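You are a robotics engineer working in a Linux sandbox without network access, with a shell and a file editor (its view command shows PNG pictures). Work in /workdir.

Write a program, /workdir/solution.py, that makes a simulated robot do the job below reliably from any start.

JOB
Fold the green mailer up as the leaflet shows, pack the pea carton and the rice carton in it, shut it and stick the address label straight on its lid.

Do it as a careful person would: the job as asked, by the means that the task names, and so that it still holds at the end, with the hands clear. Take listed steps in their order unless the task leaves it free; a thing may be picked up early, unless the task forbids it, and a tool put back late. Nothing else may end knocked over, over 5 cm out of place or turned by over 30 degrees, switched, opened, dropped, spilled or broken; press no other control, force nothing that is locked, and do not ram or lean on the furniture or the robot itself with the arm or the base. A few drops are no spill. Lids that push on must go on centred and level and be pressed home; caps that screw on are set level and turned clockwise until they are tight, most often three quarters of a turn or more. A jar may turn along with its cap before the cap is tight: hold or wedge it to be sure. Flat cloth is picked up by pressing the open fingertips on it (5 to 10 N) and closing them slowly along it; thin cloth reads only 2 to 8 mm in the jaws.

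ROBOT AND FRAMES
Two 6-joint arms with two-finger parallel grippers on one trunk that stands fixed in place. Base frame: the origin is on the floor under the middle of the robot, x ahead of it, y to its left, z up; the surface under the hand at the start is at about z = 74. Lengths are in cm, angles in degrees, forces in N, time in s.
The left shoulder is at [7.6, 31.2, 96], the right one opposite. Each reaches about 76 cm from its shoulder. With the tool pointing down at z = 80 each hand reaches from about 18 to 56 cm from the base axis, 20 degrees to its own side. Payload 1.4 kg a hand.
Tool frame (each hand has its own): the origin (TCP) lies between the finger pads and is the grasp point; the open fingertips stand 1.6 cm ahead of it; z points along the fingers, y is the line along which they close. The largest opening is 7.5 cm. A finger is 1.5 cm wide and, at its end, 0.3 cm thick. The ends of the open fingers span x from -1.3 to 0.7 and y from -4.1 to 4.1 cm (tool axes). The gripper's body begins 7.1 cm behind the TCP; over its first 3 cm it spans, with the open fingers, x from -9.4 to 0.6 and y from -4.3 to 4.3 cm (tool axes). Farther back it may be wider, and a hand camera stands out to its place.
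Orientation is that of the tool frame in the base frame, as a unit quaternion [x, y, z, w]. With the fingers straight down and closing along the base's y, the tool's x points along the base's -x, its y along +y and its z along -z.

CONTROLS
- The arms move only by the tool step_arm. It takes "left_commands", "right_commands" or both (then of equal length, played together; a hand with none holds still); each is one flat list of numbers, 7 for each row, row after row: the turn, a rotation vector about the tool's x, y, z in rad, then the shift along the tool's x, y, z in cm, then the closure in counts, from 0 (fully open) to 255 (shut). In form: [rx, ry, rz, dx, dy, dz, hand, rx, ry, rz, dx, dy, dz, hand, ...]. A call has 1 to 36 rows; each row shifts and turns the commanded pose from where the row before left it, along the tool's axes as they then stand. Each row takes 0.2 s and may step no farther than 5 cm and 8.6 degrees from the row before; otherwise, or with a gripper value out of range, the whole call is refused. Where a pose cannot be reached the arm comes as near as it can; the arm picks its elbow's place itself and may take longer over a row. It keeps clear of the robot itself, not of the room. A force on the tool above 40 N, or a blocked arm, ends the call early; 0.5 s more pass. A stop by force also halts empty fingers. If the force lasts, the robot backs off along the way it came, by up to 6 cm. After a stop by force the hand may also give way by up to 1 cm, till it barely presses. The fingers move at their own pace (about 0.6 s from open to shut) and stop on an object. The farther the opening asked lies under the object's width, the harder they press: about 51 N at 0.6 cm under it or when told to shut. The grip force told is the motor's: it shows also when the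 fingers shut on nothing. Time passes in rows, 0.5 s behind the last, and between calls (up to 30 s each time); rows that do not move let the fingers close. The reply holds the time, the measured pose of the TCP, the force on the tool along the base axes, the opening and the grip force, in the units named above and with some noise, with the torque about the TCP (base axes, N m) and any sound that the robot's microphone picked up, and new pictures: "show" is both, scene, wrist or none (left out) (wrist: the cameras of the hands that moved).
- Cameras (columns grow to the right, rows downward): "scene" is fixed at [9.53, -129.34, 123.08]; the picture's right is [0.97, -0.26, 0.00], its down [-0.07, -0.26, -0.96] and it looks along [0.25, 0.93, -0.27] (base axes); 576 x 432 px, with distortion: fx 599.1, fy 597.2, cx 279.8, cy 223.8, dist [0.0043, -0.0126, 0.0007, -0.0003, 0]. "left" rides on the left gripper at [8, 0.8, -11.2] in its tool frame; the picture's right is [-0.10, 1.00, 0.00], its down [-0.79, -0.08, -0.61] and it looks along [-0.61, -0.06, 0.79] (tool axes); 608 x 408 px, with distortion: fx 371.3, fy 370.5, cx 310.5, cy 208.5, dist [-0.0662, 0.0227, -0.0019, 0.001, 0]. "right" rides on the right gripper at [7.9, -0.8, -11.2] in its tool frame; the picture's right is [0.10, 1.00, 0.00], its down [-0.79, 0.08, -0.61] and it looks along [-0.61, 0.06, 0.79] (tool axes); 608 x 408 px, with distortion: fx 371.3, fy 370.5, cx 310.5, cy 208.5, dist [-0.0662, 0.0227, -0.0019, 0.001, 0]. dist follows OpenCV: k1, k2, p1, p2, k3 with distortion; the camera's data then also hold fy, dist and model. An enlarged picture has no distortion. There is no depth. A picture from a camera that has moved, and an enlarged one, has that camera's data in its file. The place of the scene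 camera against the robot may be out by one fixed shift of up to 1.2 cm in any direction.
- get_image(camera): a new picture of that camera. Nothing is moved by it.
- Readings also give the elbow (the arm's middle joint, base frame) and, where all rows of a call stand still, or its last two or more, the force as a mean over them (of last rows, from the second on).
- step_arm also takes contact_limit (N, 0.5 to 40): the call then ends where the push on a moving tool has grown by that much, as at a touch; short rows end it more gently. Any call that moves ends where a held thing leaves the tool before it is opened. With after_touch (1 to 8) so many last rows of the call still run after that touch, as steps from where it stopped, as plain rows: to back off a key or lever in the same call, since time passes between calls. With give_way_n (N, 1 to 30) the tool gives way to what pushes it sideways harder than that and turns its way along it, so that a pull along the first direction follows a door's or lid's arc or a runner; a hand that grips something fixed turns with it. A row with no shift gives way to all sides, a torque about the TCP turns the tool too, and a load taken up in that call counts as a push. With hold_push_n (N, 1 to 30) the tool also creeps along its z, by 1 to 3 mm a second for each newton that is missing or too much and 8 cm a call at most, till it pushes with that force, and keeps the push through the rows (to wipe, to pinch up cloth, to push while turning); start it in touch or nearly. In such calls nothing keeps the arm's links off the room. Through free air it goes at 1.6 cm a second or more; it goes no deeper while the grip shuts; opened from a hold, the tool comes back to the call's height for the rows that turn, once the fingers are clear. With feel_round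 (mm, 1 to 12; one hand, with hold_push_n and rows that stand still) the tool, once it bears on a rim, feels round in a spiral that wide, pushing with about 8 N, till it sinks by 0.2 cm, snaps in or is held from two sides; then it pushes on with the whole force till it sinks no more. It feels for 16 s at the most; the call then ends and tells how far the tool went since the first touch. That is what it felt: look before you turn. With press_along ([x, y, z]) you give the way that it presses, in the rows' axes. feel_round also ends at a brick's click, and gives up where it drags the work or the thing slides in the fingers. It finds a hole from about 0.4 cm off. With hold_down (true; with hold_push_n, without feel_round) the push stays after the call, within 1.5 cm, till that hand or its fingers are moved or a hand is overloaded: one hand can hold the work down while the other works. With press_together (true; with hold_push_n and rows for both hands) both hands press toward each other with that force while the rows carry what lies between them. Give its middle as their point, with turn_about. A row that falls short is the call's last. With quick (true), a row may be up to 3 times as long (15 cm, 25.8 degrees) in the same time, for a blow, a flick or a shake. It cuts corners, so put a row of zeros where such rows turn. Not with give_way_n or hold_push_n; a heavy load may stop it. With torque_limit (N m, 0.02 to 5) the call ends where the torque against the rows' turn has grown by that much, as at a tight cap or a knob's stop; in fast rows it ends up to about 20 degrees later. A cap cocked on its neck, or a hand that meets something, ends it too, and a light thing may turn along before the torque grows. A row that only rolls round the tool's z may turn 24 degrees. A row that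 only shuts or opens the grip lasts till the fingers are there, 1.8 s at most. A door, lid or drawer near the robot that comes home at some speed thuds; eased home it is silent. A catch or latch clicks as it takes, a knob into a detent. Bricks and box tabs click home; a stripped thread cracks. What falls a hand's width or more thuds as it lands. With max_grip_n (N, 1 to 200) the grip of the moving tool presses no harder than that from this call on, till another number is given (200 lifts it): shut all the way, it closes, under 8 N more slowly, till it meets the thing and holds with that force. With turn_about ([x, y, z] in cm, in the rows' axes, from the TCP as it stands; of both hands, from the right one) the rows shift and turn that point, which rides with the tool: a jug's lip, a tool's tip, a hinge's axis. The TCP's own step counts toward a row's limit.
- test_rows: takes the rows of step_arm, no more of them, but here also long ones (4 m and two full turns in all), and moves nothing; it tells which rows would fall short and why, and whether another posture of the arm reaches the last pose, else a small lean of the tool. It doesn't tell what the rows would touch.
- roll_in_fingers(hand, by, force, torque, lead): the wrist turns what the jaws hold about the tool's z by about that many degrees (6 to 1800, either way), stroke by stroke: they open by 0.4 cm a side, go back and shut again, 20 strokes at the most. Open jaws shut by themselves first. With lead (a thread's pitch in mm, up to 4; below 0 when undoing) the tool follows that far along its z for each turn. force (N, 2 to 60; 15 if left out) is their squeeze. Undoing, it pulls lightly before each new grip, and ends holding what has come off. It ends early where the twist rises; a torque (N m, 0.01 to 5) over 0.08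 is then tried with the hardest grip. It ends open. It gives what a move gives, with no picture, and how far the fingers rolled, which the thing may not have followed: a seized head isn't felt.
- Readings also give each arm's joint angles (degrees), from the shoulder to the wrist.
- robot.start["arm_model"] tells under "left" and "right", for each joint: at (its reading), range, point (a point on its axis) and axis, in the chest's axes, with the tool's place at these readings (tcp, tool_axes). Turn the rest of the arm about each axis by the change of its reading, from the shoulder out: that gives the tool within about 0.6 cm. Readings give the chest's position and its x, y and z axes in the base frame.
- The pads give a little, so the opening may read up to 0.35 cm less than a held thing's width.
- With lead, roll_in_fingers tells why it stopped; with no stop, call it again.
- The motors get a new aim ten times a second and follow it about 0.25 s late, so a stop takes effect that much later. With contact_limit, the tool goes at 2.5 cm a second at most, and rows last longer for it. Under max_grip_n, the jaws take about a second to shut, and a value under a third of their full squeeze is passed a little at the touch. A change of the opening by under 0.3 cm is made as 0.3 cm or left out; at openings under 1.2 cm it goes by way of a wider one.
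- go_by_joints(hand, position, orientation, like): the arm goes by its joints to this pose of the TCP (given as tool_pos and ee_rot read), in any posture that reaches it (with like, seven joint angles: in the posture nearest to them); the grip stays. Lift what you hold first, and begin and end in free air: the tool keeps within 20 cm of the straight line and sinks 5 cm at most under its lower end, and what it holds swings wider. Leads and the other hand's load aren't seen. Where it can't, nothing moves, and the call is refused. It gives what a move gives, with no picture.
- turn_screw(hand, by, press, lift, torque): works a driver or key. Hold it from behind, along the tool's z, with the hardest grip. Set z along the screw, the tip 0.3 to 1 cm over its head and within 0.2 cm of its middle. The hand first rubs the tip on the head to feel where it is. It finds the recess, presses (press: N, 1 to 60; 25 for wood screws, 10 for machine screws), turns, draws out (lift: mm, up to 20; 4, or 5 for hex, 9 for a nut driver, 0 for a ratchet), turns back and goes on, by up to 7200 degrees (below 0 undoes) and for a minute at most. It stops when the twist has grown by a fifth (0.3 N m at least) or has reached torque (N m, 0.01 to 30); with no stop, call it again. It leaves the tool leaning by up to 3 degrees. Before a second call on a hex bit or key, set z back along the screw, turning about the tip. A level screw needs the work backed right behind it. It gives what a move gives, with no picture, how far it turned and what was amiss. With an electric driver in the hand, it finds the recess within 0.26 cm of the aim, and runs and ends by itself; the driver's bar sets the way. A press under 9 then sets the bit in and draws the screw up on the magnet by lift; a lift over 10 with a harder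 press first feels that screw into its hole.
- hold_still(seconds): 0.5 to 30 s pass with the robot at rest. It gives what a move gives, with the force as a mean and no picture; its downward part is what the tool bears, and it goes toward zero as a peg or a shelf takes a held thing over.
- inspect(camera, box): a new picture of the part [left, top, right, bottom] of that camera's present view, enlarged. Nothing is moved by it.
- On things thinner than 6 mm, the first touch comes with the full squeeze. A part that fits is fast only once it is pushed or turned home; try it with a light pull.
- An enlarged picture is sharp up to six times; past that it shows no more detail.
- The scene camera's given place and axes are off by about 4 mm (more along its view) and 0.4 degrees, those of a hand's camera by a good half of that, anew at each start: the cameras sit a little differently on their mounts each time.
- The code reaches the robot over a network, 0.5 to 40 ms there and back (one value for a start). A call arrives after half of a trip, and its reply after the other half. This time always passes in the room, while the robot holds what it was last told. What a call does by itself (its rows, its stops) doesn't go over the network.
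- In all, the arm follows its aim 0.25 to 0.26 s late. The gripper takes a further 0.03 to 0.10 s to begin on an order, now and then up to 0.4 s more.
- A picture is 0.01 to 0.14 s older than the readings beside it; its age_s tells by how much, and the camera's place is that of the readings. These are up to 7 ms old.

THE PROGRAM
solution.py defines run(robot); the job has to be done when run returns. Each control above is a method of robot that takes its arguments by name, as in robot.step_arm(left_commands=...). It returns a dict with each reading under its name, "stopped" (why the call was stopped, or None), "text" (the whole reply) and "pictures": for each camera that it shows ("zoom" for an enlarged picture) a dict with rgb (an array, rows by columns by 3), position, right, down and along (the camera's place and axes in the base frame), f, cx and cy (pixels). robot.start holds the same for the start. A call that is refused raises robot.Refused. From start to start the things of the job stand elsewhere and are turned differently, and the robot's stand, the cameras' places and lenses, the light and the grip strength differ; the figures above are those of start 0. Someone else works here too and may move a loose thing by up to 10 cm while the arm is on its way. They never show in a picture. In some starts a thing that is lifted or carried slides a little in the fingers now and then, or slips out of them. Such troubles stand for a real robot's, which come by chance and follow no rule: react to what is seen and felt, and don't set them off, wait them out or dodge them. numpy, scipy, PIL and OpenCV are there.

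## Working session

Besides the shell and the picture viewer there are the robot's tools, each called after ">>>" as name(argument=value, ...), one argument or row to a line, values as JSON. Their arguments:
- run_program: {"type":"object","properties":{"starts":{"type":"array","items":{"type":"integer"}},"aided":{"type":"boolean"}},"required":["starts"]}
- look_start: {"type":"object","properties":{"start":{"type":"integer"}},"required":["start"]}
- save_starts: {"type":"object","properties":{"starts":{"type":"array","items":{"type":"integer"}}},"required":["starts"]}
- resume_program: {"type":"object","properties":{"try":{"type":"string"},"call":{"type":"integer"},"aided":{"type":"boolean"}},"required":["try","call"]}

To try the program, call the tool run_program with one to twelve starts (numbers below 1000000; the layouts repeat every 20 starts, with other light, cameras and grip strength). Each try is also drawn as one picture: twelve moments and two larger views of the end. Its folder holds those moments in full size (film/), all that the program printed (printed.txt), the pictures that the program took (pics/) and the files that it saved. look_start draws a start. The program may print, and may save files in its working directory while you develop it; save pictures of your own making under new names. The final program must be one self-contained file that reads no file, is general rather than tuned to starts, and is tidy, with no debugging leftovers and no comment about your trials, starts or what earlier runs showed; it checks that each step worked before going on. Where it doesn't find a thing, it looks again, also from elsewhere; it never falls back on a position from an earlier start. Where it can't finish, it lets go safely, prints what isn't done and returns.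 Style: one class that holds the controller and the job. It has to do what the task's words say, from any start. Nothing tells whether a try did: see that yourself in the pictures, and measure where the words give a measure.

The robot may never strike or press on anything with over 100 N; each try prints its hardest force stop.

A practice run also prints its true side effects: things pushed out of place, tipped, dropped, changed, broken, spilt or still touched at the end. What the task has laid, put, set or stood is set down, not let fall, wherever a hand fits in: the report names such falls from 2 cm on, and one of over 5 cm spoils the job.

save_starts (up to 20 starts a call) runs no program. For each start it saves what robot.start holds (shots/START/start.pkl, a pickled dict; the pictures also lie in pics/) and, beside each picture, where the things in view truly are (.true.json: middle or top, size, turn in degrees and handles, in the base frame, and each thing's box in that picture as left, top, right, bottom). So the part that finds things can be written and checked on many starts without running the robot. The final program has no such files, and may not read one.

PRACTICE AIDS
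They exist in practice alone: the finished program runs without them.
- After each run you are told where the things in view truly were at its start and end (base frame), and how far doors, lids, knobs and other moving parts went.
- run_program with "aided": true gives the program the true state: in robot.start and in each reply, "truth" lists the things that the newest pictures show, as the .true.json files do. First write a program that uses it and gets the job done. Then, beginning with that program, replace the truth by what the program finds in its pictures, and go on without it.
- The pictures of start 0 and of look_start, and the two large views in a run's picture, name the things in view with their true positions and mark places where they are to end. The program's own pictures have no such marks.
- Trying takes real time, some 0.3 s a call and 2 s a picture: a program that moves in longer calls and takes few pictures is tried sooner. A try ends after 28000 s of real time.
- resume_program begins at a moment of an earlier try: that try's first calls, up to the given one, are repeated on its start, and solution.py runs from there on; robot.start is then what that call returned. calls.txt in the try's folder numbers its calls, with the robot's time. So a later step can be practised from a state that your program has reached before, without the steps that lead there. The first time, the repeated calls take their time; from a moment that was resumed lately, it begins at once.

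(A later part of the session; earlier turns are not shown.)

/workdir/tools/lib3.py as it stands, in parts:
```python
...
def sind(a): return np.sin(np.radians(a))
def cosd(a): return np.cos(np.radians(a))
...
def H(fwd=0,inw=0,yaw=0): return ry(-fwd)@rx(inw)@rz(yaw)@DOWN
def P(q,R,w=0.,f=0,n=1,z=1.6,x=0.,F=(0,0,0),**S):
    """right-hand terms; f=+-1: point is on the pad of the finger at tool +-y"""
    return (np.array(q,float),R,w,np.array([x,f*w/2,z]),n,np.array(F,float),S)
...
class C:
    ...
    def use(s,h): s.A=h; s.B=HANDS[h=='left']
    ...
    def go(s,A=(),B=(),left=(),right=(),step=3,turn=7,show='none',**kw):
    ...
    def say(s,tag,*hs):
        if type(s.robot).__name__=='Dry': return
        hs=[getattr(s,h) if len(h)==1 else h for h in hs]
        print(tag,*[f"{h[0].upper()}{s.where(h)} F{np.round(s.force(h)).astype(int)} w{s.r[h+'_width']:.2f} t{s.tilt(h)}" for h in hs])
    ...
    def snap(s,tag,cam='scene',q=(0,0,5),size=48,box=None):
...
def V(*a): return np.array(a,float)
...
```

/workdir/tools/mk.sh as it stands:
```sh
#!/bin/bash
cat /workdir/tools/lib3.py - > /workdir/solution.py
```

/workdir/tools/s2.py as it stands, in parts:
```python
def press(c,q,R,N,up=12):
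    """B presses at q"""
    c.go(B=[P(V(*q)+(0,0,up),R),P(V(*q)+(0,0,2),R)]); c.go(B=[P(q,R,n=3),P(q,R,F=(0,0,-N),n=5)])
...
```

```bash
cd /workdir; (cat tools/s2.py; cat <<'EOF'
def run(robot):
    c=C(robot); c.use('right')
    def prong(t,f=2.5,v=-9.5,n=2,r=12.5,**S):
        d=np.interp(t,(30,60,90),(2,1.4,0.7)); p=V(6.15+r*cosd(t)+d*sind(t),v,0.15+r*sind(t)-d*cosd(t))
        return P(p,H(np.interp(t,(30,80,150),(15,-5,-5)),np.interp(t,(30,90,150),(66,62,55)),0),n=n,F=f*V(-sind(t),0.3*max(0,cosd(t)),cosd(t)),**S)
    h2=V(-1,-15,0.3); R2=H(3,32,0)
    c.go(A=[prong(50,0,-22,r=17),prong(25,0,-17)],B=[P(h2+(0,0,12),R2)]); press(c,h2,R2,17,9); c.snap('pre','right')
    c.go(A=[prong(25,0,n=4)]); c.say('in','A'); c.snap('in','right')
    F=lambda t:np.interp(t,(40,80),(0,2.3))
    for t in (33,40,47,54,61):
        c.go(A=[prong(t,F(t),bw=max(t,42),n=3)]); c.say(t,'A'); c.snap(str(t),'right'); c.snap(str(t),q=(12,-10,8),size=32)
EOF
) | tools/mk.sh
```

```text
(no output)
```

>>> resume_program(
  try="038_start0",
  call=37,
  aided=true,
)

```text
start 0: the program ran to its end; ended at 89 s after 24 calls; force stops 0; side effects: parcel left side is still touched; parcel right dust is still touched; picture: runs/039_start0/film.png
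truly, at the start (base frame, cm): green mailer middle [42.0, -0.3, 74.1], turned -75.0 degrees; pea carton middle [38.1, 30.7, 76.3], turned -78.0 degrees; green mailer inside top [42.4, -0.2, 74.3], turned -75.0 degrees; rice carton middle [49.0, 32.3, 76.3], turned -85.0 degrees; address label middle [36.8, -44.4, 82.4], turned -67.0 degrees; green mailer right front ear middle [36.9, -14.8, 74.1], turned to -0.0 degrees (shut 90.0, open 0.0); green mailer front wall middle [33.5, -2.6, 74.1], turned to 0.0 degrees (shut 90.0, open 0.0); green mailer right outer wall middle [45.4, -12.8, 74.1], turned to 0.0 degrees (shut 90.0, open 0.0); green mailer right wall top middle [46.2, -15.7, 74.1], turned to 0.0 degrees (shut 90.0, open 0.0); green mailer right inner wall middle [46.9, -18.5, 74.1], turned to 0.0 degrees (shut 90.0, open 0.0); green mailer left front ear middle [30.3, 9.7, 74.1], turned to -0.0 degrees (shut 90.0, open 0.0); green mailer right back ear middle [53.7, -10.3, 74.1], turned to 0.0 degrees (shut 90.0, open 0.0); green mailer back wall middle [50.5, 2.0, 74.1], turned to -0.0 degrees (shut 90.0, open 0.0); green mailer left outer wall middle [38.6, 12.3, 74.1], turned to 0.0 degrees (shut 90.0, open 0.0); parcel goods board middle [43.6, 31.5, 75.9], turned -81.0 degrees; green mailer left wall top middle [37.8, 15.2, 74.1], turned to 0.0 degrees (shut 90.0, open 0.0)
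truly, at the end (base frame, cm): green mailer middle [39.9, -2.3, 76.1], turned -89.0 degrees; pea carton middle [38.1, 30.7, 76.3], turned -78.0 degrees; green mailer inside top [40.3, -2.3, 76.2], turned -89.0 degrees; rice carton middle [49.0, 32.3, 76.3], turned -85.0 degrees; address label middle [36.8, -44.4, 82.4], turned -67.0 degrees; green mailer left wall top middle [39.6, 13.5, 74.1], turned to 6.1 degrees (shut 90.0, open 0.0); green mailer right lid wing middle [52.6, -11.9, 87.0], turned to 5.0 degrees (shut 90.0, open 0.0); green mailer left outer wall middle [39.7, 10.5, 74.4], turned to 2.2 degrees (shut 90.0, open 0.0); green mailer left inner wall middle [39.6, 16.4, 74.2], turned to 0.2 degrees (shut 90.0, open 0.0); green mailer left front ear middle [33.2, 10.5, 76.8], turned to -1.1 degrees (shut 90.0, open 0.0); green mailer right back ear middle [47.7, -14.5, 79.9], turned to 0.2 degrees (shut 90.0, open 0.0); green mailer left back ear middle [47.3, 10.6, 76.4], turned to 0.2 degrees (shut 90.0, open 0.0); green mailer lid middle [52.5, -0.9, 85.2], turned to 0.9 degrees (shut 90.0, open 0.0); green mailer back wall middle [47.6, -1.9, 78.2], turned to 54.2 degrees (shut 90.0, open 0.0); green mailer right outer wall middle [40.0, -15.2, 77.9], turned to -0.4 degrees (shut 90.0, open 0.0); green mailer right wall top middle [40.1, -18.2, 78.2], turned to -0.1 degrees (shut 90.0, open 0.0)
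truly, parts that move: green mailer right front ear turns from 90 (shut) to 0 (open) degrees: -0 at the start, -12.1 to -0 on the way, -12.1 at the end; green mailer front wall turns from 90 (shut) to 0 (open) degrees: 0 at the start, 0 to 141.9 on the way, 84.2 at the end; green mailer right outer wall turns from 90 (shut) to 0 (open) degrees: 0 at the start, -0.4 to 1.2 on the way, -0.4 at the end; green mailer right wall top turns from 90 (shut) to 0 (open) degrees: 0 at the start, -0.2 to 0 on the way, -0.1 at the end; green mailer right inner wall turns from 90 (shut) to 0 (open) degrees: 0 at the start, 0 to 0.3 on the way, 0.2 at the end; green mailer left front ear turns from 90 (shut) to 0 (open) degrees: -0 at the start, -12.1 to -0 on the way, -1.1 at the end; green mailer right back ear turns from 90 (shut) to 0 (open) degrees: 0 at the start, 0 to 0.2 on the way, 0.2 at the end; green mailer back wall turns from 90 (shut) to 0 (open) degrees: -0 at the start, -0 to 75.1 on the way, 54.2 at the end
   short right 0.2cm 11deg
[7] pre bw=29 fw=84 | 39.8 -2.5 1.0 
in R[ 18.5 -10.1   3.9] F[ 0  0 -1] w0.00 t[17 66]
[9] in bw=36 fw=84 | 39.8 -2.5 1.0 2
33 R[18.4 -9.8  6.5] F[ 4 -2  0] w0.00 t[17 65]
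[11] 33 bw=38 fw=84 | 39.8 -2.5 1.0 1
[12] 33 bw=38 fw=84 | 39.8 -2.5 1.0 1
40 R[16.2 -9.7  5.8] F[-5  1 -1] w0.00 t[10 65]
[14] 40 bw=39 fw=84 | 39.8 -2.5 1.0 2
[15] 40 bw=38 fw=84 | 39.8 -2.5 1.0 2
47 R[15.3 -9.6  7.3] F[ 1 -1 -2] w0.00 t[ 6 64]
[17] 47 bw=42 fw=84 lwt=4 | 39.9 -2.4 1.0 6
[18] 47 bw=42 fw=84 lwt=4 | 39.9 -2.4 1.0 6
54 R[14.5 -9.5  8.9] F[ 5 -1 -2] w0.00 t[ 4 64]
[20] 54 bw=47 fw=84 lwt=6 rlw=3 | 39.9 -2.4 1.0 8
[21] 54 bw=47 fw=84 lwt=6 rlw=3 | 39.9 -2.4 1.0 8
61 R[13.2 -9.4 10. ] F[ 6 -1 -3] w0.00 t[ 1 64]
[23] 61 bw=54 fw=84 lwt=6 rlw=5 | 39.9 -2.3 1.0 8
[24] 61 bw=54 fw=84 lwt=6 rlw=5 | 39.9 -2.3 1.0 8
```

View /workdir/runs/039_start0/sheet.png

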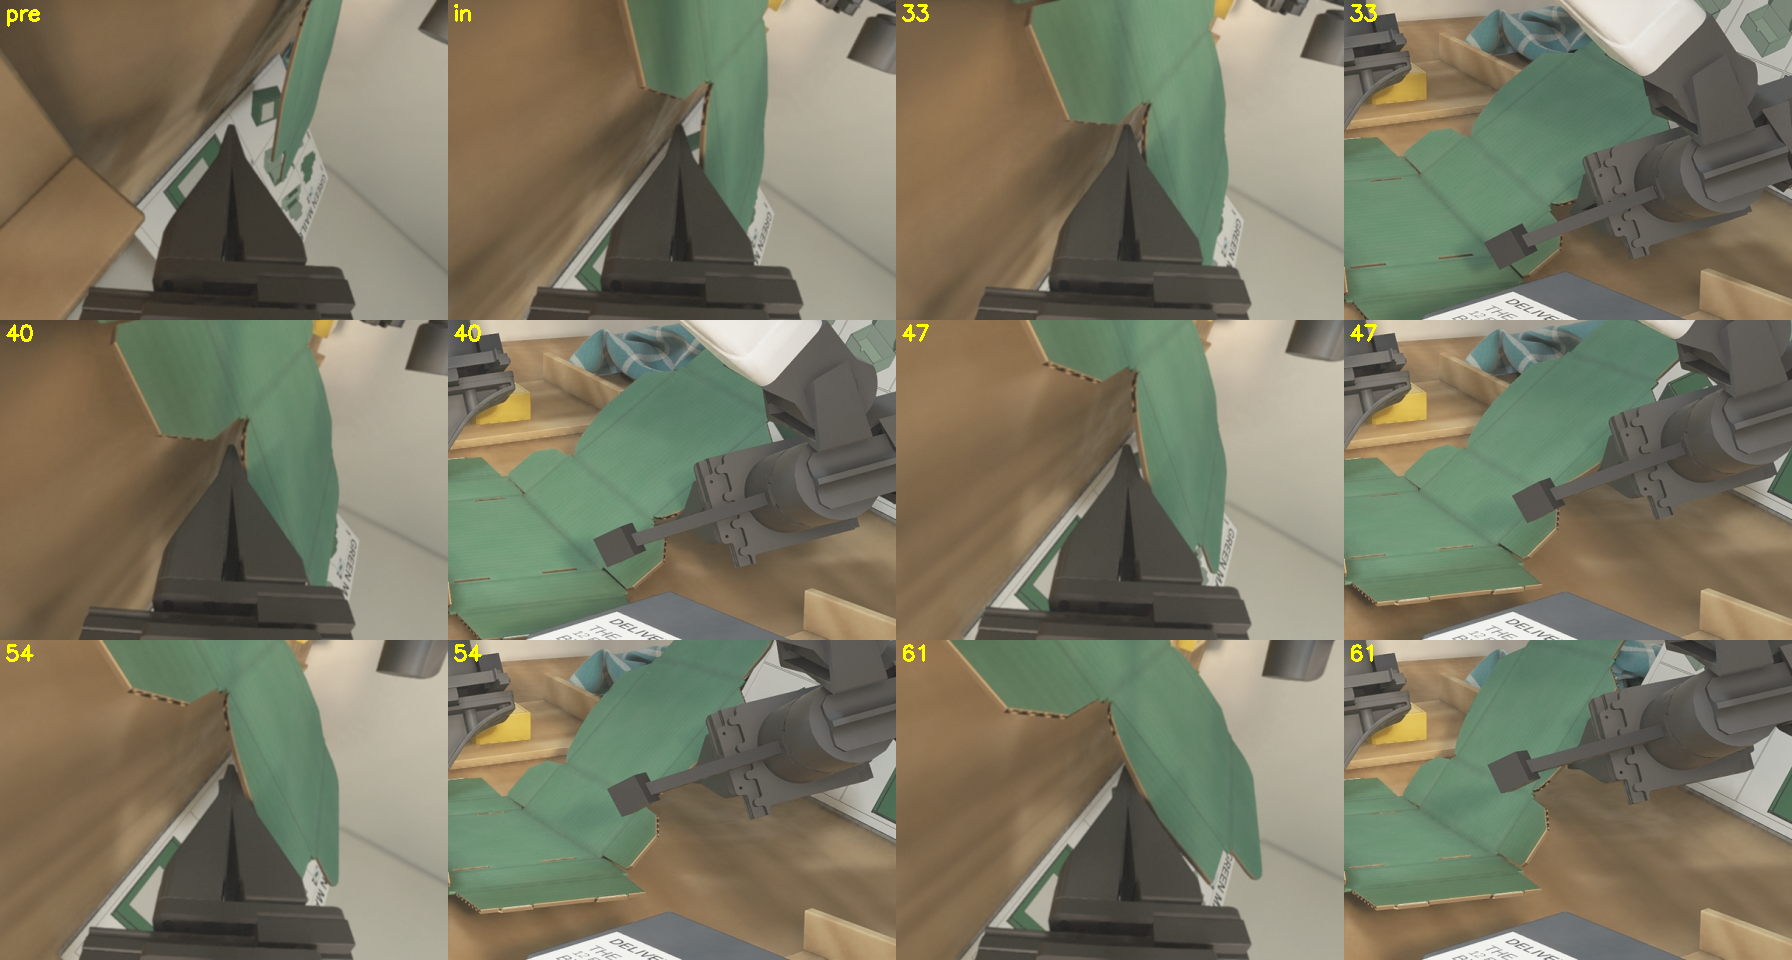

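```bash
cd /workdir; cat tools/lib3.py; cat tools/mk.sh
```

```text
import json, pickle, time, re
import numpy as np, cv2
from scipy.spatial.transform import Rotation as Rot
np.set_printoptions(precision=1, suppress=True, linewidth=160)
DOWN=np.diag([-1.,1,-1]); MIR=np.diag([1.,-1,1])
def rz(a): return Rot.from_euler('z',a,degrees=True).as_matrix()
def ry(a): return Rot.from_euler('y',a,degrees=True).as_matrix()
def rx(a): return Rot.from_euler('x',a,degrees=True).as_matrix()
def sind(a): return np.sin(np.radians(a))
def cosd(a): return np.cos(np.radians(a))
def rot(axis,a):
    x,y,z=axis; c,s=np.cos(a),np.sin(a); C=1-c
    return np.array([[c+x*x*C,x*y*C-z*s,x*z*C+y*s],[y*x*C+z*s,c+y*y*C,y*z*C-x*s],[z*x*C-y*s,z*y*C+x*s,c+z*z*C]])
def logm(R):
    w=0.5*np.array([R[2,1]-R[1,2],R[0,2]-R[2,0],R[1,0]-R[0,1]]); s=np.linalg.norm(w); c=(np.trace(R)-1)/2
    if s<1e-7: return w if c>0 else Rot.from_matrix(R).as_rotvec()
    return w*np.arctan2(s,c)/s
class Arm:
    def __init__(s,start,h):
        m=start['arm_model'][h]; k=[0,1,3,4,5,6]; s.k=k
        c=np.array(start['chest position'])
        s.q0=np.radians(np.array(m['at'])[k]); s.rng=np.radians(np.array(m['range'])[k])
        s.pt=np.array(m['point'])[k]+c; s.ax=np.array(m['axis'])[k]; s.ax/=np.linalg.norm(s.ax,axis=1)[:,None]
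        s.tcp=np.array(m['tcp'])+c; s.R0=Rot.from_matrix(np.array(m['tool_axes']).T).as_matrix()
    def fk(s,q):
        R=np.eye(3); t=np.zeros(3); P=np.zeros((6,3)); A=np.zeros((6,3))
        for i in range(6):
            P[i]=R@s.pt[i]+t; A[i]=R@s.ax[i]
            Ri=rot(s.ax[i],q[i]-s.q0[i]); t=t+R@(s.pt[i]-Ri@s.pt[i]); R=R@Ri
        return R@s.tcp+t,R@s.R0,P,A
    def ik(s,p,R,q,it=40,lead=0):
        lo=s.rng[:,0]+np.radians([3,3,15,2.5,3,3])-lead; hi=s.rng[:,1]-np.radians([3,3,3,2.5,3,3])-lead; q=np.clip(q,lo,hi)
        for _ in range(it):
            p1,R1,P,A=s.fk(q); e=np.r_[p-p1,6*logm(R@R1.T)]; J=np.vstack([np.cross(A,p1-P).T,6*A.T])
            for k in range(2):
                dq=np.linalg.solve(J.T@J+(0.2+12*min(np.linalg.norm(e),1))*np.eye(6),J.T@e); out=((q<=lo)&(dq<0))|((q>=hi)&(dq>0))
                if not out.any(): break
                J[:,out]=0
            q=np.clip(q+dq*min(1,0.3/max(np.abs(dq).max(),1e-9)),lo,hi)
            if np.abs(dq).max()<2e-3: break
        return q,np.linalg.norm(e[:3]),np.degrees(np.linalg.norm(e[3:])/6)
KQ=np.array([70,75,80,11,11,10.]); FRIC=np.radians([0.21,0.6,0.5,0.32,0.38,0.32]); SAG=np.radians([0,0.05,-0.22,0,0,0])
def H(fwd=0,inw=0,yaw=0): return ry(-fwd)@rx(inw)@rz(yaw)@DOWN
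def P(q,R,w=0.,f=0,n=1,z=1.6,x=0.,F=(0,0,0),**S):
    """right-hand terms; f=+-1: point is on the pad of the finger at tool +-y"""
    return (np.array(q,float),R,w,np.array([x,f*w/2,z]),n,np.array(F,float),S)
HANDS=('left','right')
class C:
    def __init__(s,robot):
        s.robot=robot; s.r=robot.start if 'left_tool_pos' in robot.start else robot.hold_still(seconds=0.5)
        s.cmd={h:s.pose(h) for h in HANDS}
        s.arm={h:Arm(robot.start,h) for h in HANDS}; s.q={h:np.radians(np.array(s.r[h+'_joint angles'])[s.arm[h].k]) for h in HANDS}
        s.fr={h:np.zeros(6) for h in HANDS}; s.last=dict(s.q); s.T={}; s.upd(robot.start)
        s.most=np.zeros(2); s.t={}; s.lead={}; s.bias={}; [s.rest(h) for h in HANDS]; r=robot.get_image(camera='scene'); s.upd(r); s.scene=r['pictures']['scene']; s.snaps=[]; s.frame(); s.n=1; s.sync()
    def upd(s,r):
        for t in r.get('truth',[]) or []: s.T[t['name']]=t
    def pose(s,h): return np.array(s.r[h+'_tool_pos'],float), Rot.from_quat(s.r[h+'_ee_rot']).as_matrix()
    def shape(s,**a):
        if type(s.robot).__name__=='Dry': s.robot.ang.update(a)
    def frame(s):
        m=s.T['green mailer']; s.phi=m['yaw']+90; s.o=np.array([m['centre'][0],m['centre'][1],74.]); s.M=rz(s.phi)
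    def look(s):
        if type(s.robot).__name__!='Dry': s.upd(s.robot.get_image(camera='scene')); s.n+=1
        s.frame()
    def W(s,u,v,z): return s.o+s.M@np.array([u,v,z],float)
    def world(s,h,wp):
        q,R,w,off,n,F,S=wp
        if h=='left': q=MIR@q; R=MIR@R@MIR; off=MIR@off; F=MIR@F
        R=s.M@R
        return dict(p=s.W(*q)-R@off,R=R,w=w,off=off,F=s.M@F,n=n,S=S)
    def command(s,h,t):
        a=s.arm[h]; j,ep,er=a.ik(t['p']+s.bias[h],t['R'],s.q[h],30,s.lead[h]); s.q[h]=j; p0,R0,Pj,Aj=a.fk(j)
        s.short[h]=np.maximum(s.short[h],(ep,er))
        if type(s.robot).__name__=='Dry': s.robot.want[h]=j
        dq=np.cross(Aj,p0+R0@t['off']-Pj)@t['F']/100/KQ
        s.fr[h]=np.clip(s.fr[h]+(j+dq-s.last[h])/0.007,-1,1); s.last[h]=j+dq; s.lead[h]=dq+s.fr[h]*FRIC+SAG
        p1,R1=a.fk(j+s.lead[h])[:2]; s.gap[h]=np.maximum(s.gap[h],(np.linalg.norm(p1-p0),np.degrees(np.linalg.norm(logm(R1@R0.T)))))
        return p1,R1
    def sync(s):
        if type(s.robot).__name__=='Dry': return
        for h in HANDS:
            p,R=s.pose(h); p=p+V(0,0,0.5); s.r=s.robot.go_by_joints(hand=h,position=list(p),orientation=list(Rot.from_matrix(R).as_quat()),like=list(s.r[h+'_joint angles'])); s.n+=1; s.cmd[h]=(p,R); s.rest(h)
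    def wait(s,t): s.r=s.robot.hold_still(seconds=t); s.n+=1
    def use(s,h): s.A=h; s.B=HANDS[h=='left']
    def rest(s,h):
        p,R=s.pose(h); s.q[h]=np.radians(np.array(s.r[h+'_joint angles'])[s.arm[h].k]); s.last[h]=s.q[h]; s.lead[h]=np.zeros(6); s.bias[h]=np.zeros(3)
        s.t[h]=dict(p=p,R=R,w=s.t[h]['w'] if h in s.t else s.r[h+'_width'],off=s.t[h]['off'] if h in s.t else V(0,0,1.6),F=np.zeros(3),n=1)
    def go(s,A=(),B=(),left=(),right=(),step=3,turn=7,show='none',**kw):
        if A or B: left,right=(A,B) if s.A=='left' else (B,A)
        ways={h:[s.world(h,w) for w in v] for h,v in (('left',left),('right',right)) if v}
        rs={h:[] for h in ways}; track={h:[] for h in ways}; s.short={h:np.zeros(2) for h in ways}; s.gap={h:np.zeros(2) for h in ways}
        for i in range(max(len(v) for v in ways.values())):
            n=1; seg={}
            for h,v in ways.items():
                a,b=s.t[h],v[min(i,len(v)-1)]; rv=Rot.from_matrix(a['R'].T@b['R']).as_rotvec(); seg[h]=(a,b,rv); s.t[h]=b
                n=int(max(n,b['n'] if i<len(v) else 1,np.ceil(np.linalg.norm(b['p']-a['p'])/step),np.ceil(np.degrees(np.linalg.norm(rv))/turn),np.ceil(np.linalg.norm(b['F']-a['F'])/5)))
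            for f in np.arange(1,n+1)/n:
                d={}
                for h,(a,b,rv) in seg.items():
                    t={k:a[k]+f*(b[k]-a[k]) for k in ('p','w','off','F')}; t['R']=a['R']@Rot.from_rotvec(rv*f).as_matrix()
                    p1,R1=s.command(h,t); p,R=s.cmd[h]; d[h]=(p1-p,Rot.from_matrix(R.T@R1).as_rotvec(),int(round(255*(1-np.clip(t['w'],0,7.5)/7.5))))
                if type(s.robot).__name__=='Dry': s.robot.check(s,seg,f)
                k=int(max(max(np.linalg.norm(x[0])/4.8,np.linalg.norm(x[1])/0.145) for x in d.values()))+1
                for h,(dp,rv,g) in d.items():
                    for _ in range(k):
                        p,R=s.cmd[h]; rs[h].append([*rv/k,*R.T@dp/k,g]); s.cmd[h]=(p+dp/k,R@Rot.from_rotvec(rv/k).as_matrix()); track[h].append(s.cmd[h])
        for h,(ep,er) in s.short.items():
            if ep>0.5 or er>2.5: print(f'   short {h} {ep:.1f}cm {er:.0f}deg')
        n=max(len(v) for v in rs.values())
        for i in range(0,n,36):
            a={h+'_commands':[float(x) for r in v[i:i+36] for x in r] for h,v in rs.items()}
            s.r=s.robot.step_arm(show=show if i+36>=n else 'none',**a,**kw); s.upd(s.r); s.n+=1
            bad=[l for l in s.r['text'].split('\n') if any(k in l for k in ('reach','short','sound','heard','click','left the','thud'))]
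            if bad: print('   !!',[b[:200] for b in bad])
            if s.r['stopped']:
                print('STOP',s.r['stopped'][:70],s.gap)
                for h in HANDS: s.cmd[h]=s.pose(h); s.rest(h)
                return False
            m=re.search(r'out of reach.*?row (\d+)',s.r['text'])
            if m:
                for h in ways: s.cmd[h]=track[h][i+int(m.group(1))-1]; s.rest(h)
                return False
        for h in ways: s.most=np.maximum(s.most,s.gap[h])
        return True
    def where(s,h):
        p,R=s.pose(h); q=s.M.T@(p+R@s.t[h]['off']-s.o)
        return MIR@q if h=='left' else q
    def tilt(s,h):
        z=s.M.T@s.pose(h)[1][:,2]; z=MIR@z if h=='left' else z
        return np.round(np.degrees([np.arctan2(z[0],-z[2]),np.arcsin(z[1])])).astype(int)
    def force(s,h):
        q=s.M.T@np.array(s.r[h+'_wrist_force']); return MIR@q if h=='left' else q
    def say(s,tag,*hs):
        if type(s.robot).__name__=='Dry': return
        hs=[getattr(s,h) if len(h)==1 else h for h in hs]
        print(tag,*[f"{h[0].upper()}{s.where(h)} F{np.round(s.force(h)).astype(int)} w{s.r[h+'_width']:.2f} t{s.tilt(h)}" for h in hs])
    def zoom(s,Pt,size):
        c=s.scene
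        d=np.array(Pt)-c['position']; z=d@c['along']
        u=c['f']*(d@c['right'])/z+c['cx']; v=c['f']*(d@c['down'])/z+c['cy']; w=c['f']*size/z/2
        u=np.clip(u,w,576-w); v=np.clip(v,.75*w,432-.75*w)
        r=s.robot.inspect(camera='scene',box=[int(max(0,u-w)),int(max(0,v-.75*w)),int(min(576,u+w)),int(min(432,v+.75*w))]); s.upd(r); s.n+=1
        return r['pictures']['zoom']['rgb']
    def ang(s,n): return s.T.get('green mailer '+n,{}).get('now',0)
    def angles(s):
        return ' '.join(''.join(w[0] for w in n[13:].split())+'='+str(round(t['now'])) for n,t in sorted(s.T.items()) if 'now' in t and abs(t['now'])>2.5)
    def snap(s,tag,cam='scene',q=(0,0,5),size=48,box=None):
        if type(s.robot).__name__=='Dry': return print('--',tag,end=' ')
        if cam=='scene': im=s.zoom(s.W(*q),size)
        elif box: r=s.robot.inspect(camera=cam,box=list(box)); s.upd(r); im=r['pictures']['zoom']['rgb']; s.n+=1
        else: r=s.robot.get_image(camera=cam); s.upd(r); im=r['pictures'][cam]['rgb']; s.n+=1
        m=s.T['green mailer']
        print(f'[{s.n}]',tag,s.angles(),'|',*m['centre'][:2],m['yaw']+90,m['tilt'] or '')
        im=cv2.resize(im,(448,320),interpolation=cv2.INTER_AREA); im=(255*(im/255.)**0.75).astype('u1'); cv2.putText(im,tag,(5,20),0,0.7,(255,255,0),2)
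        s.snaps.append(im); s.sheet()
    def sheet(s,name='sheet.png'):
        ims=list(s.snaps)[-12:]; cols=3 if len(ims)<=9 else 4
        while len(ims)%cols: ims.append(ims[0]*0)
        cv2.imwrite(name,np.vstack([np.hstack(ims[i:i+cols]) for i in range(0,len(ims),cols)])[...,::-1])
def V(*a): return np.array(a,float)
def reach(h,p,least=0):
    """tilt (fwd,inw) that the hand needs at world point p"""
    d=V(p[0]-6,(p[1] if h=='right' else -p[1])+30); r=np.linalg.norm(d)
    return d/r*np.clip((r-47)*2.2,least,45)
#!/bin/bash
cat /workdir/tools/lib3.py - > /workdir/solution.py
```

```bash
cd /workdir; cat tools/s0.py; echo ------; cat tools/s1.py; echo ------; cat tools/s2.py; echo -----
```

```text
LAY=[(42,-0.3),(41.4,-4.9),(48.4,-8.8),(42.6,-6.7),(38.8,-15.7),(43.8,0.2),(38,4.1),(35.3,-3.7),(37.6,8.3),(36.7,-9.1),(40.4,-1.9),(47,-12.1),(47.8,-8),(43.7,-0.7),(36.1,15.2),(37.7,-6.8),(42.4,-5.4),(38.5,-10.5),(36.2,0.7),(38.3,8.2)]
XE=[24.5,22,34,28,24,25,25,19.5,19,20,24,28,33,25,20.5,24,29,25,23,23]
def target(c):
    k=np.argmin(np.linalg.norm(np.array(LAY)-c.o[:2],axis=1)); T=c.T; r2=lambda a:rz(a)[:2,:2]
    a,b=[np.array(T[n+' carton']['centre'][:2]) for n in ('pea','rice')]; d=a-b; box=V((16,8.5),(16,-8.5),(-16,-8.5),(-16,8.5))
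    G=(a+b)/2+box@r2(np.degrees(np.arctan2(d[1],d[0]))).T; l=T['address label']; y=l['yaw']+90
    L=l['centre'][:2]+r2(y)@[8.6,0]+box@r2(y).T
    c.xe=XE[k]
    return max(38.5,XE[k]+(14.7 if XE[k]<29 else 9)),np.clip(0,L[:,1].max()+24,G[:,1].min()-24)
def drag(c,x,y,N=13):
    o,phi=c.o-V(0,0,74),c.phi; c.o=V(0,0,74); c.M=np.eye(3)
    sg={'left':1,'right':-1}; mir=lambda h,p:MIR@p if h=='left' else p
    spot={h:V(np.clip(-phi/6,-3.5,3.5)*-sg[h],18.3*sg[h],0.3) for h in HANDS}
    src={h:o+rz(phi)@spot[h] for h in HANDS}; dst={h:V(x,y,0)+rz(-0.11*phi)@spot[h] for h in HANDS}
    R={h:H(*(reach(h,src[h])+reach(h,dst[h]))/2+V(3-np.clip(3*(29-src[h][0]),0,18),4),90) for h in HANDS}
    wp=lambda h,p,**k:P(mir(h,p),R[h],**k)
    both=lambda f:c.go(**{h:f(h) for h in HANDS})
    both(lambda h:[wp(h,src[h]+V(0,0,14)),wp(h,src[h]+V(0,0,2))])
    both(lambda h:[wp(h,src[h],n=3),wp(h,src[h],n=4,F=(0,0,-N))])
    tip=lambda h:mir(h,c.where(h))*V(1,1,0)+V(0,0,0.3)
    aim={h:dst[h]+tip(h)-src[h] for h in HANDS}; k={h:0.5 for h in HANDS}
    for i in range(45):
        p={h:tip(h) for h in HANDS}; mid=sum(p.values())/2; d=p['left']-p['right']; g=aim['left']-aim['right']
        turn=np.degrees(np.arctan2(np.cross(d,g)[2],d@g)); shift=sum(aim.values())/2-mid
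        way={h:shift+np.radians(turn)*np.cross(V(0,0,1),p[h]-mid) for h in HANDS}; L={h:np.linalg.norm(way[h]) for h in HANDS}; far=max(L.values())
        if far<0.9: break
        lead={h:way[h]*min(1,2/far) for h in HANDS}
        if not both(lambda h:[wp(h,p[h]+lead[h],n=3,F=mir(h,k[h]*N*way[h]/max(L[h],0.5*far)+V(0,0,-N)))]): break
        for h in HANDS:
            got=(tip(h)-p[h])@way[h]/L[h]; k[h]=np.clip(k[h]+0.06*(0.6*np.linalg.norm(lead[h])-got+0.2),0.3,0.9)
    p={h:tip(h) for h in HANDS}
    both(lambda h:[wp(h,p[h],n=3,F=(0,0,-N)),wp(h,p[h],n=2),wp(h,p[h]+V(0,0,4),n=2),wp(h,p[h]+V(0,0,12))])
    c.sync(); c.look(); print('goal',round(x,1),round(y,1),'got',c.o,c.phi,'steps',i)
def place(c):
    g=target(c)
    for i in range(3):
        if np.linalg.norm(c.o[:2]-g)>1.5 or abs(c.phi)>3.5: drag(c,*g)
        if type(c.robot).__name__=='Dry': c.robot.truth[0].update(centre=[*g,74],yaw=-90); c.upd(c.robot.reply()); c.frame(); break
    c.snap('dragged')
------
def stage1(c,top=146,hold=10,up=76):
    c.use('right' if c.o[1]>1 else 'left')
    RR=lambda t,i=0:H(t,i,90); v=-4.5; hq=V(10.3,-4.5,0.3)
    RL=H(2+2*max(0,c.o[0]-41),32,70)
    arc=lambda a,r=17.6:V(6.15-r*cosd(a),v,r*sind(a))
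    frc=lambda a,N,T:N*V(cosd(a),0.2,-sind(a))+T*V(sind(a),0,cosd(a))
    c.go(B=[P(hq+(0,-8,12),RL),P(hq+(0,0,2),RL)],A=[P((-13,v-6,12),RR(3),7,1),P((-13,v,2.5),RR(3),7,1)])
    c.go(B=[P(hq,RL,n=3),P(hq,RL,F=(0,0,-18),n=6)]); z=-0.8
    if c.o[0]-c.xe>11.5:
      z=0.9
      for t,i,N in ((2,0,6),(2,-4,6),(3,4,7),(0,0,8),(5,-2,5),(0,-7,7)):
        R=RR(t,i); e=arc(0)
        c.go(A=[P((-13,v,1.2),R,7,1),P((-12.6,v,0),R,7,1,n=3,F=(0,0,-3)),P(e,R,7,1,n=4,F=(N+2,0.2*N,-3)),P(e,R,7,1,n=2,F=(N,0.2*N,-1))])
        a=c.where(c.A); c.say('edge','A','B'); ok=a[0]<-10.2; b=a
        if ok: c.go(A=[P(arc(k),RR(t-0.55*k,i),7,1,n=4,F=frc(k,N,2),base=k,bw=k) for k in (4,9,14)]); b=c.where(c.A); ok=b[0]-a[0]<1.6
        if ok: c.go(A=[P(arc(k),RR(t-0.5*k,i),7,1,n=3,F=frc(k,N,2),base=k,bw=k) for k in (21,27,33)]); b=c.where(c.A); ok=b[0]-a[0]<4.2
        print('lift',t,i,N,b-a,ok)
        if ok: break
        c.go(A=[P(b+V(0,0,1),R,7,1),P((-13,v,3),R,7,1)]); c.look()
      c.snap('up')
      c.go(A=[P(arc(22),RR(-7,i),7,1,n=2,F=frc(20,3,0),base=20,bw=20),P(arc(13),RR(0,i),7,1,n=2,base=10,bw=10),P(arc(12,19.5),RR(10,i),7,1,n=2)]); c.snap('rest'); c.frame()
    v=-6.5; T=lambda a:RR(np.interp(a,(10,35,up),(25,34,82-up)),45); d=lambda a,k:k*V(cosd(a+8),0,-sind(a+8))-V(0.1,0,0.1)
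    c.go(A=[P((-12.5,v-1,7),RR(15,30),6,1),P((-12.5,v,z),T(0),6,1),P((-10.2,v,z),T(0),6,1,n=3)]+[P(arc(a)+d(a,k),T(a),6,1,n=2,F=frc(a,0,2),base=a-3,bw=a-3) for a,k in ((15,1.8),(25,2.2),(36,2.6),(48,2.7),(62,2.7))]); c.say('under','A'); c.snap('under')
    g=lambda a,n=2:P(arc(a)+d(a,2.7),T(a),0,1,n=n,F=frc(a,0,2),base=a-3,bw=a-3)
    c.go(A=[g(62,5),g(62),g(up,4)]); c.say('pinch','A'); c.snap('pinch'); c.wait(hold*0.8)
    wall=lambda a,t,f,w=0,r=2.7,n=2,b=0,**S:P(arc(a,12.3)+V(-r*cosd(t),0,0.15+r*sind(t))+b*RR(90-t,45)[:,2],RR(90-t,45),w,0,n=n,F=(0,0,-f),base=a,fw=t-a,**S)
    c.go(A=[wall(60,72,0,bw=60),wall(48,60,0,bw=48)]); c.snap('48')
    c.go(B=[P(hq+(0,0,0),RL,n=3),P(hq+(1,-2,5),RL),P(hq+(-2,-20,16),RL)])
    c.go(A=[wall(38,60,3,bw=42),wall(28,65,4),wall(17,70,4),wall(7,75,4),wall(0,80,5),wall(0,90,5)]); c.say('down','A'); c.snap('down')
    if c.o[0]>41: c.o[0]=41; c.go(A=[wall(0,90,1,n=6)])
    c.go(A=[wall(0,t,4) for t in np.linspace(100,top,5)]); c.say('fold','A'); c.snap('fold')
    c.wait(hold)
    c.go(A=[wall(0,t,3) for t in np.linspace(top-10,95,5)]+[wall(0,95,1,w=4,n=4),wall(0,92,0,w=4,b=-8)]); c.snap('front'); c.frame()
------
def press(c,q,R,N,up=12):
    """B presses at q"""
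    c.go(B=[P(V(*q)+(0,0,up),R),P(V(*q)+(0,0,2),R)]); c.go(B=[P(q,R,n=3),P(q,R,F=(0,0,-N),n=5)])
def lift(c,q,R,up=12): return [P(q,R,n=3),P(V(*q)+(0,0,3),R),P(V(*q)+(0,0,up),R)]
def stage2(c,top=148,hold=10):
    c.use('left' if c.o[1]>1 else 'right')
    def prong(t,f=2.5,v=-9.5,n=2,r=12.5,**S):
        d=np.interp(t,(30,60,90),(2,1.4,0.7)); p=V(6.15+r*cosd(t)+d*sind(t),v,0.15+r*sind(t)-d*cosd(t))
        return P(p,H(np.interp(t,(30,80,150),(15,-5,-5)),np.interp(t,(30,90,150),(66,62,55)),0),n=n,F=f*V(-sind(t),0.3*max(0,cosd(t)),cosd(t)),**S)
    h2=V(-1,-15,0.3); R2=H(3,32,0)
    c.go(A=[prong(50,0,-22,r=17),prong(25,0,-17)],B=[P(h2+(0,0,12),R2)]); press(c,h2,R2,17,9)
    c.go(A=[prong(25,0,n=4)]); c.say('in','A','B'); c.snap('in')
    F=lambda t:np.interp(t,(40,80),(0,2.3))
    c.go(A=[prong(t,F(t),bw=max(t,42)) for t in (40,50,60,70)]); c.snap('70')
    c.go(A=[prong(t,F(t),bw=t) for t in (80,90,100)]); c.say('100','A','B'); c.snap('100')
    c.go(A=[prong(t,F(t),bw=t) for t in np.linspace(110,top,5)]); c.say('B','A','B'); c.snap('B')
    c.wait(hold)
    c.go(A=[prong(t,f,bw=max(t,85)) for t,f in ((130,1.5),(115,1),(100,0.5),(85,0),(72,0))]+[prong(72,0,v=-19)]); c.snap('back'); c.go(B=lift(c,h2,R2)); c.frame()
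-----
```

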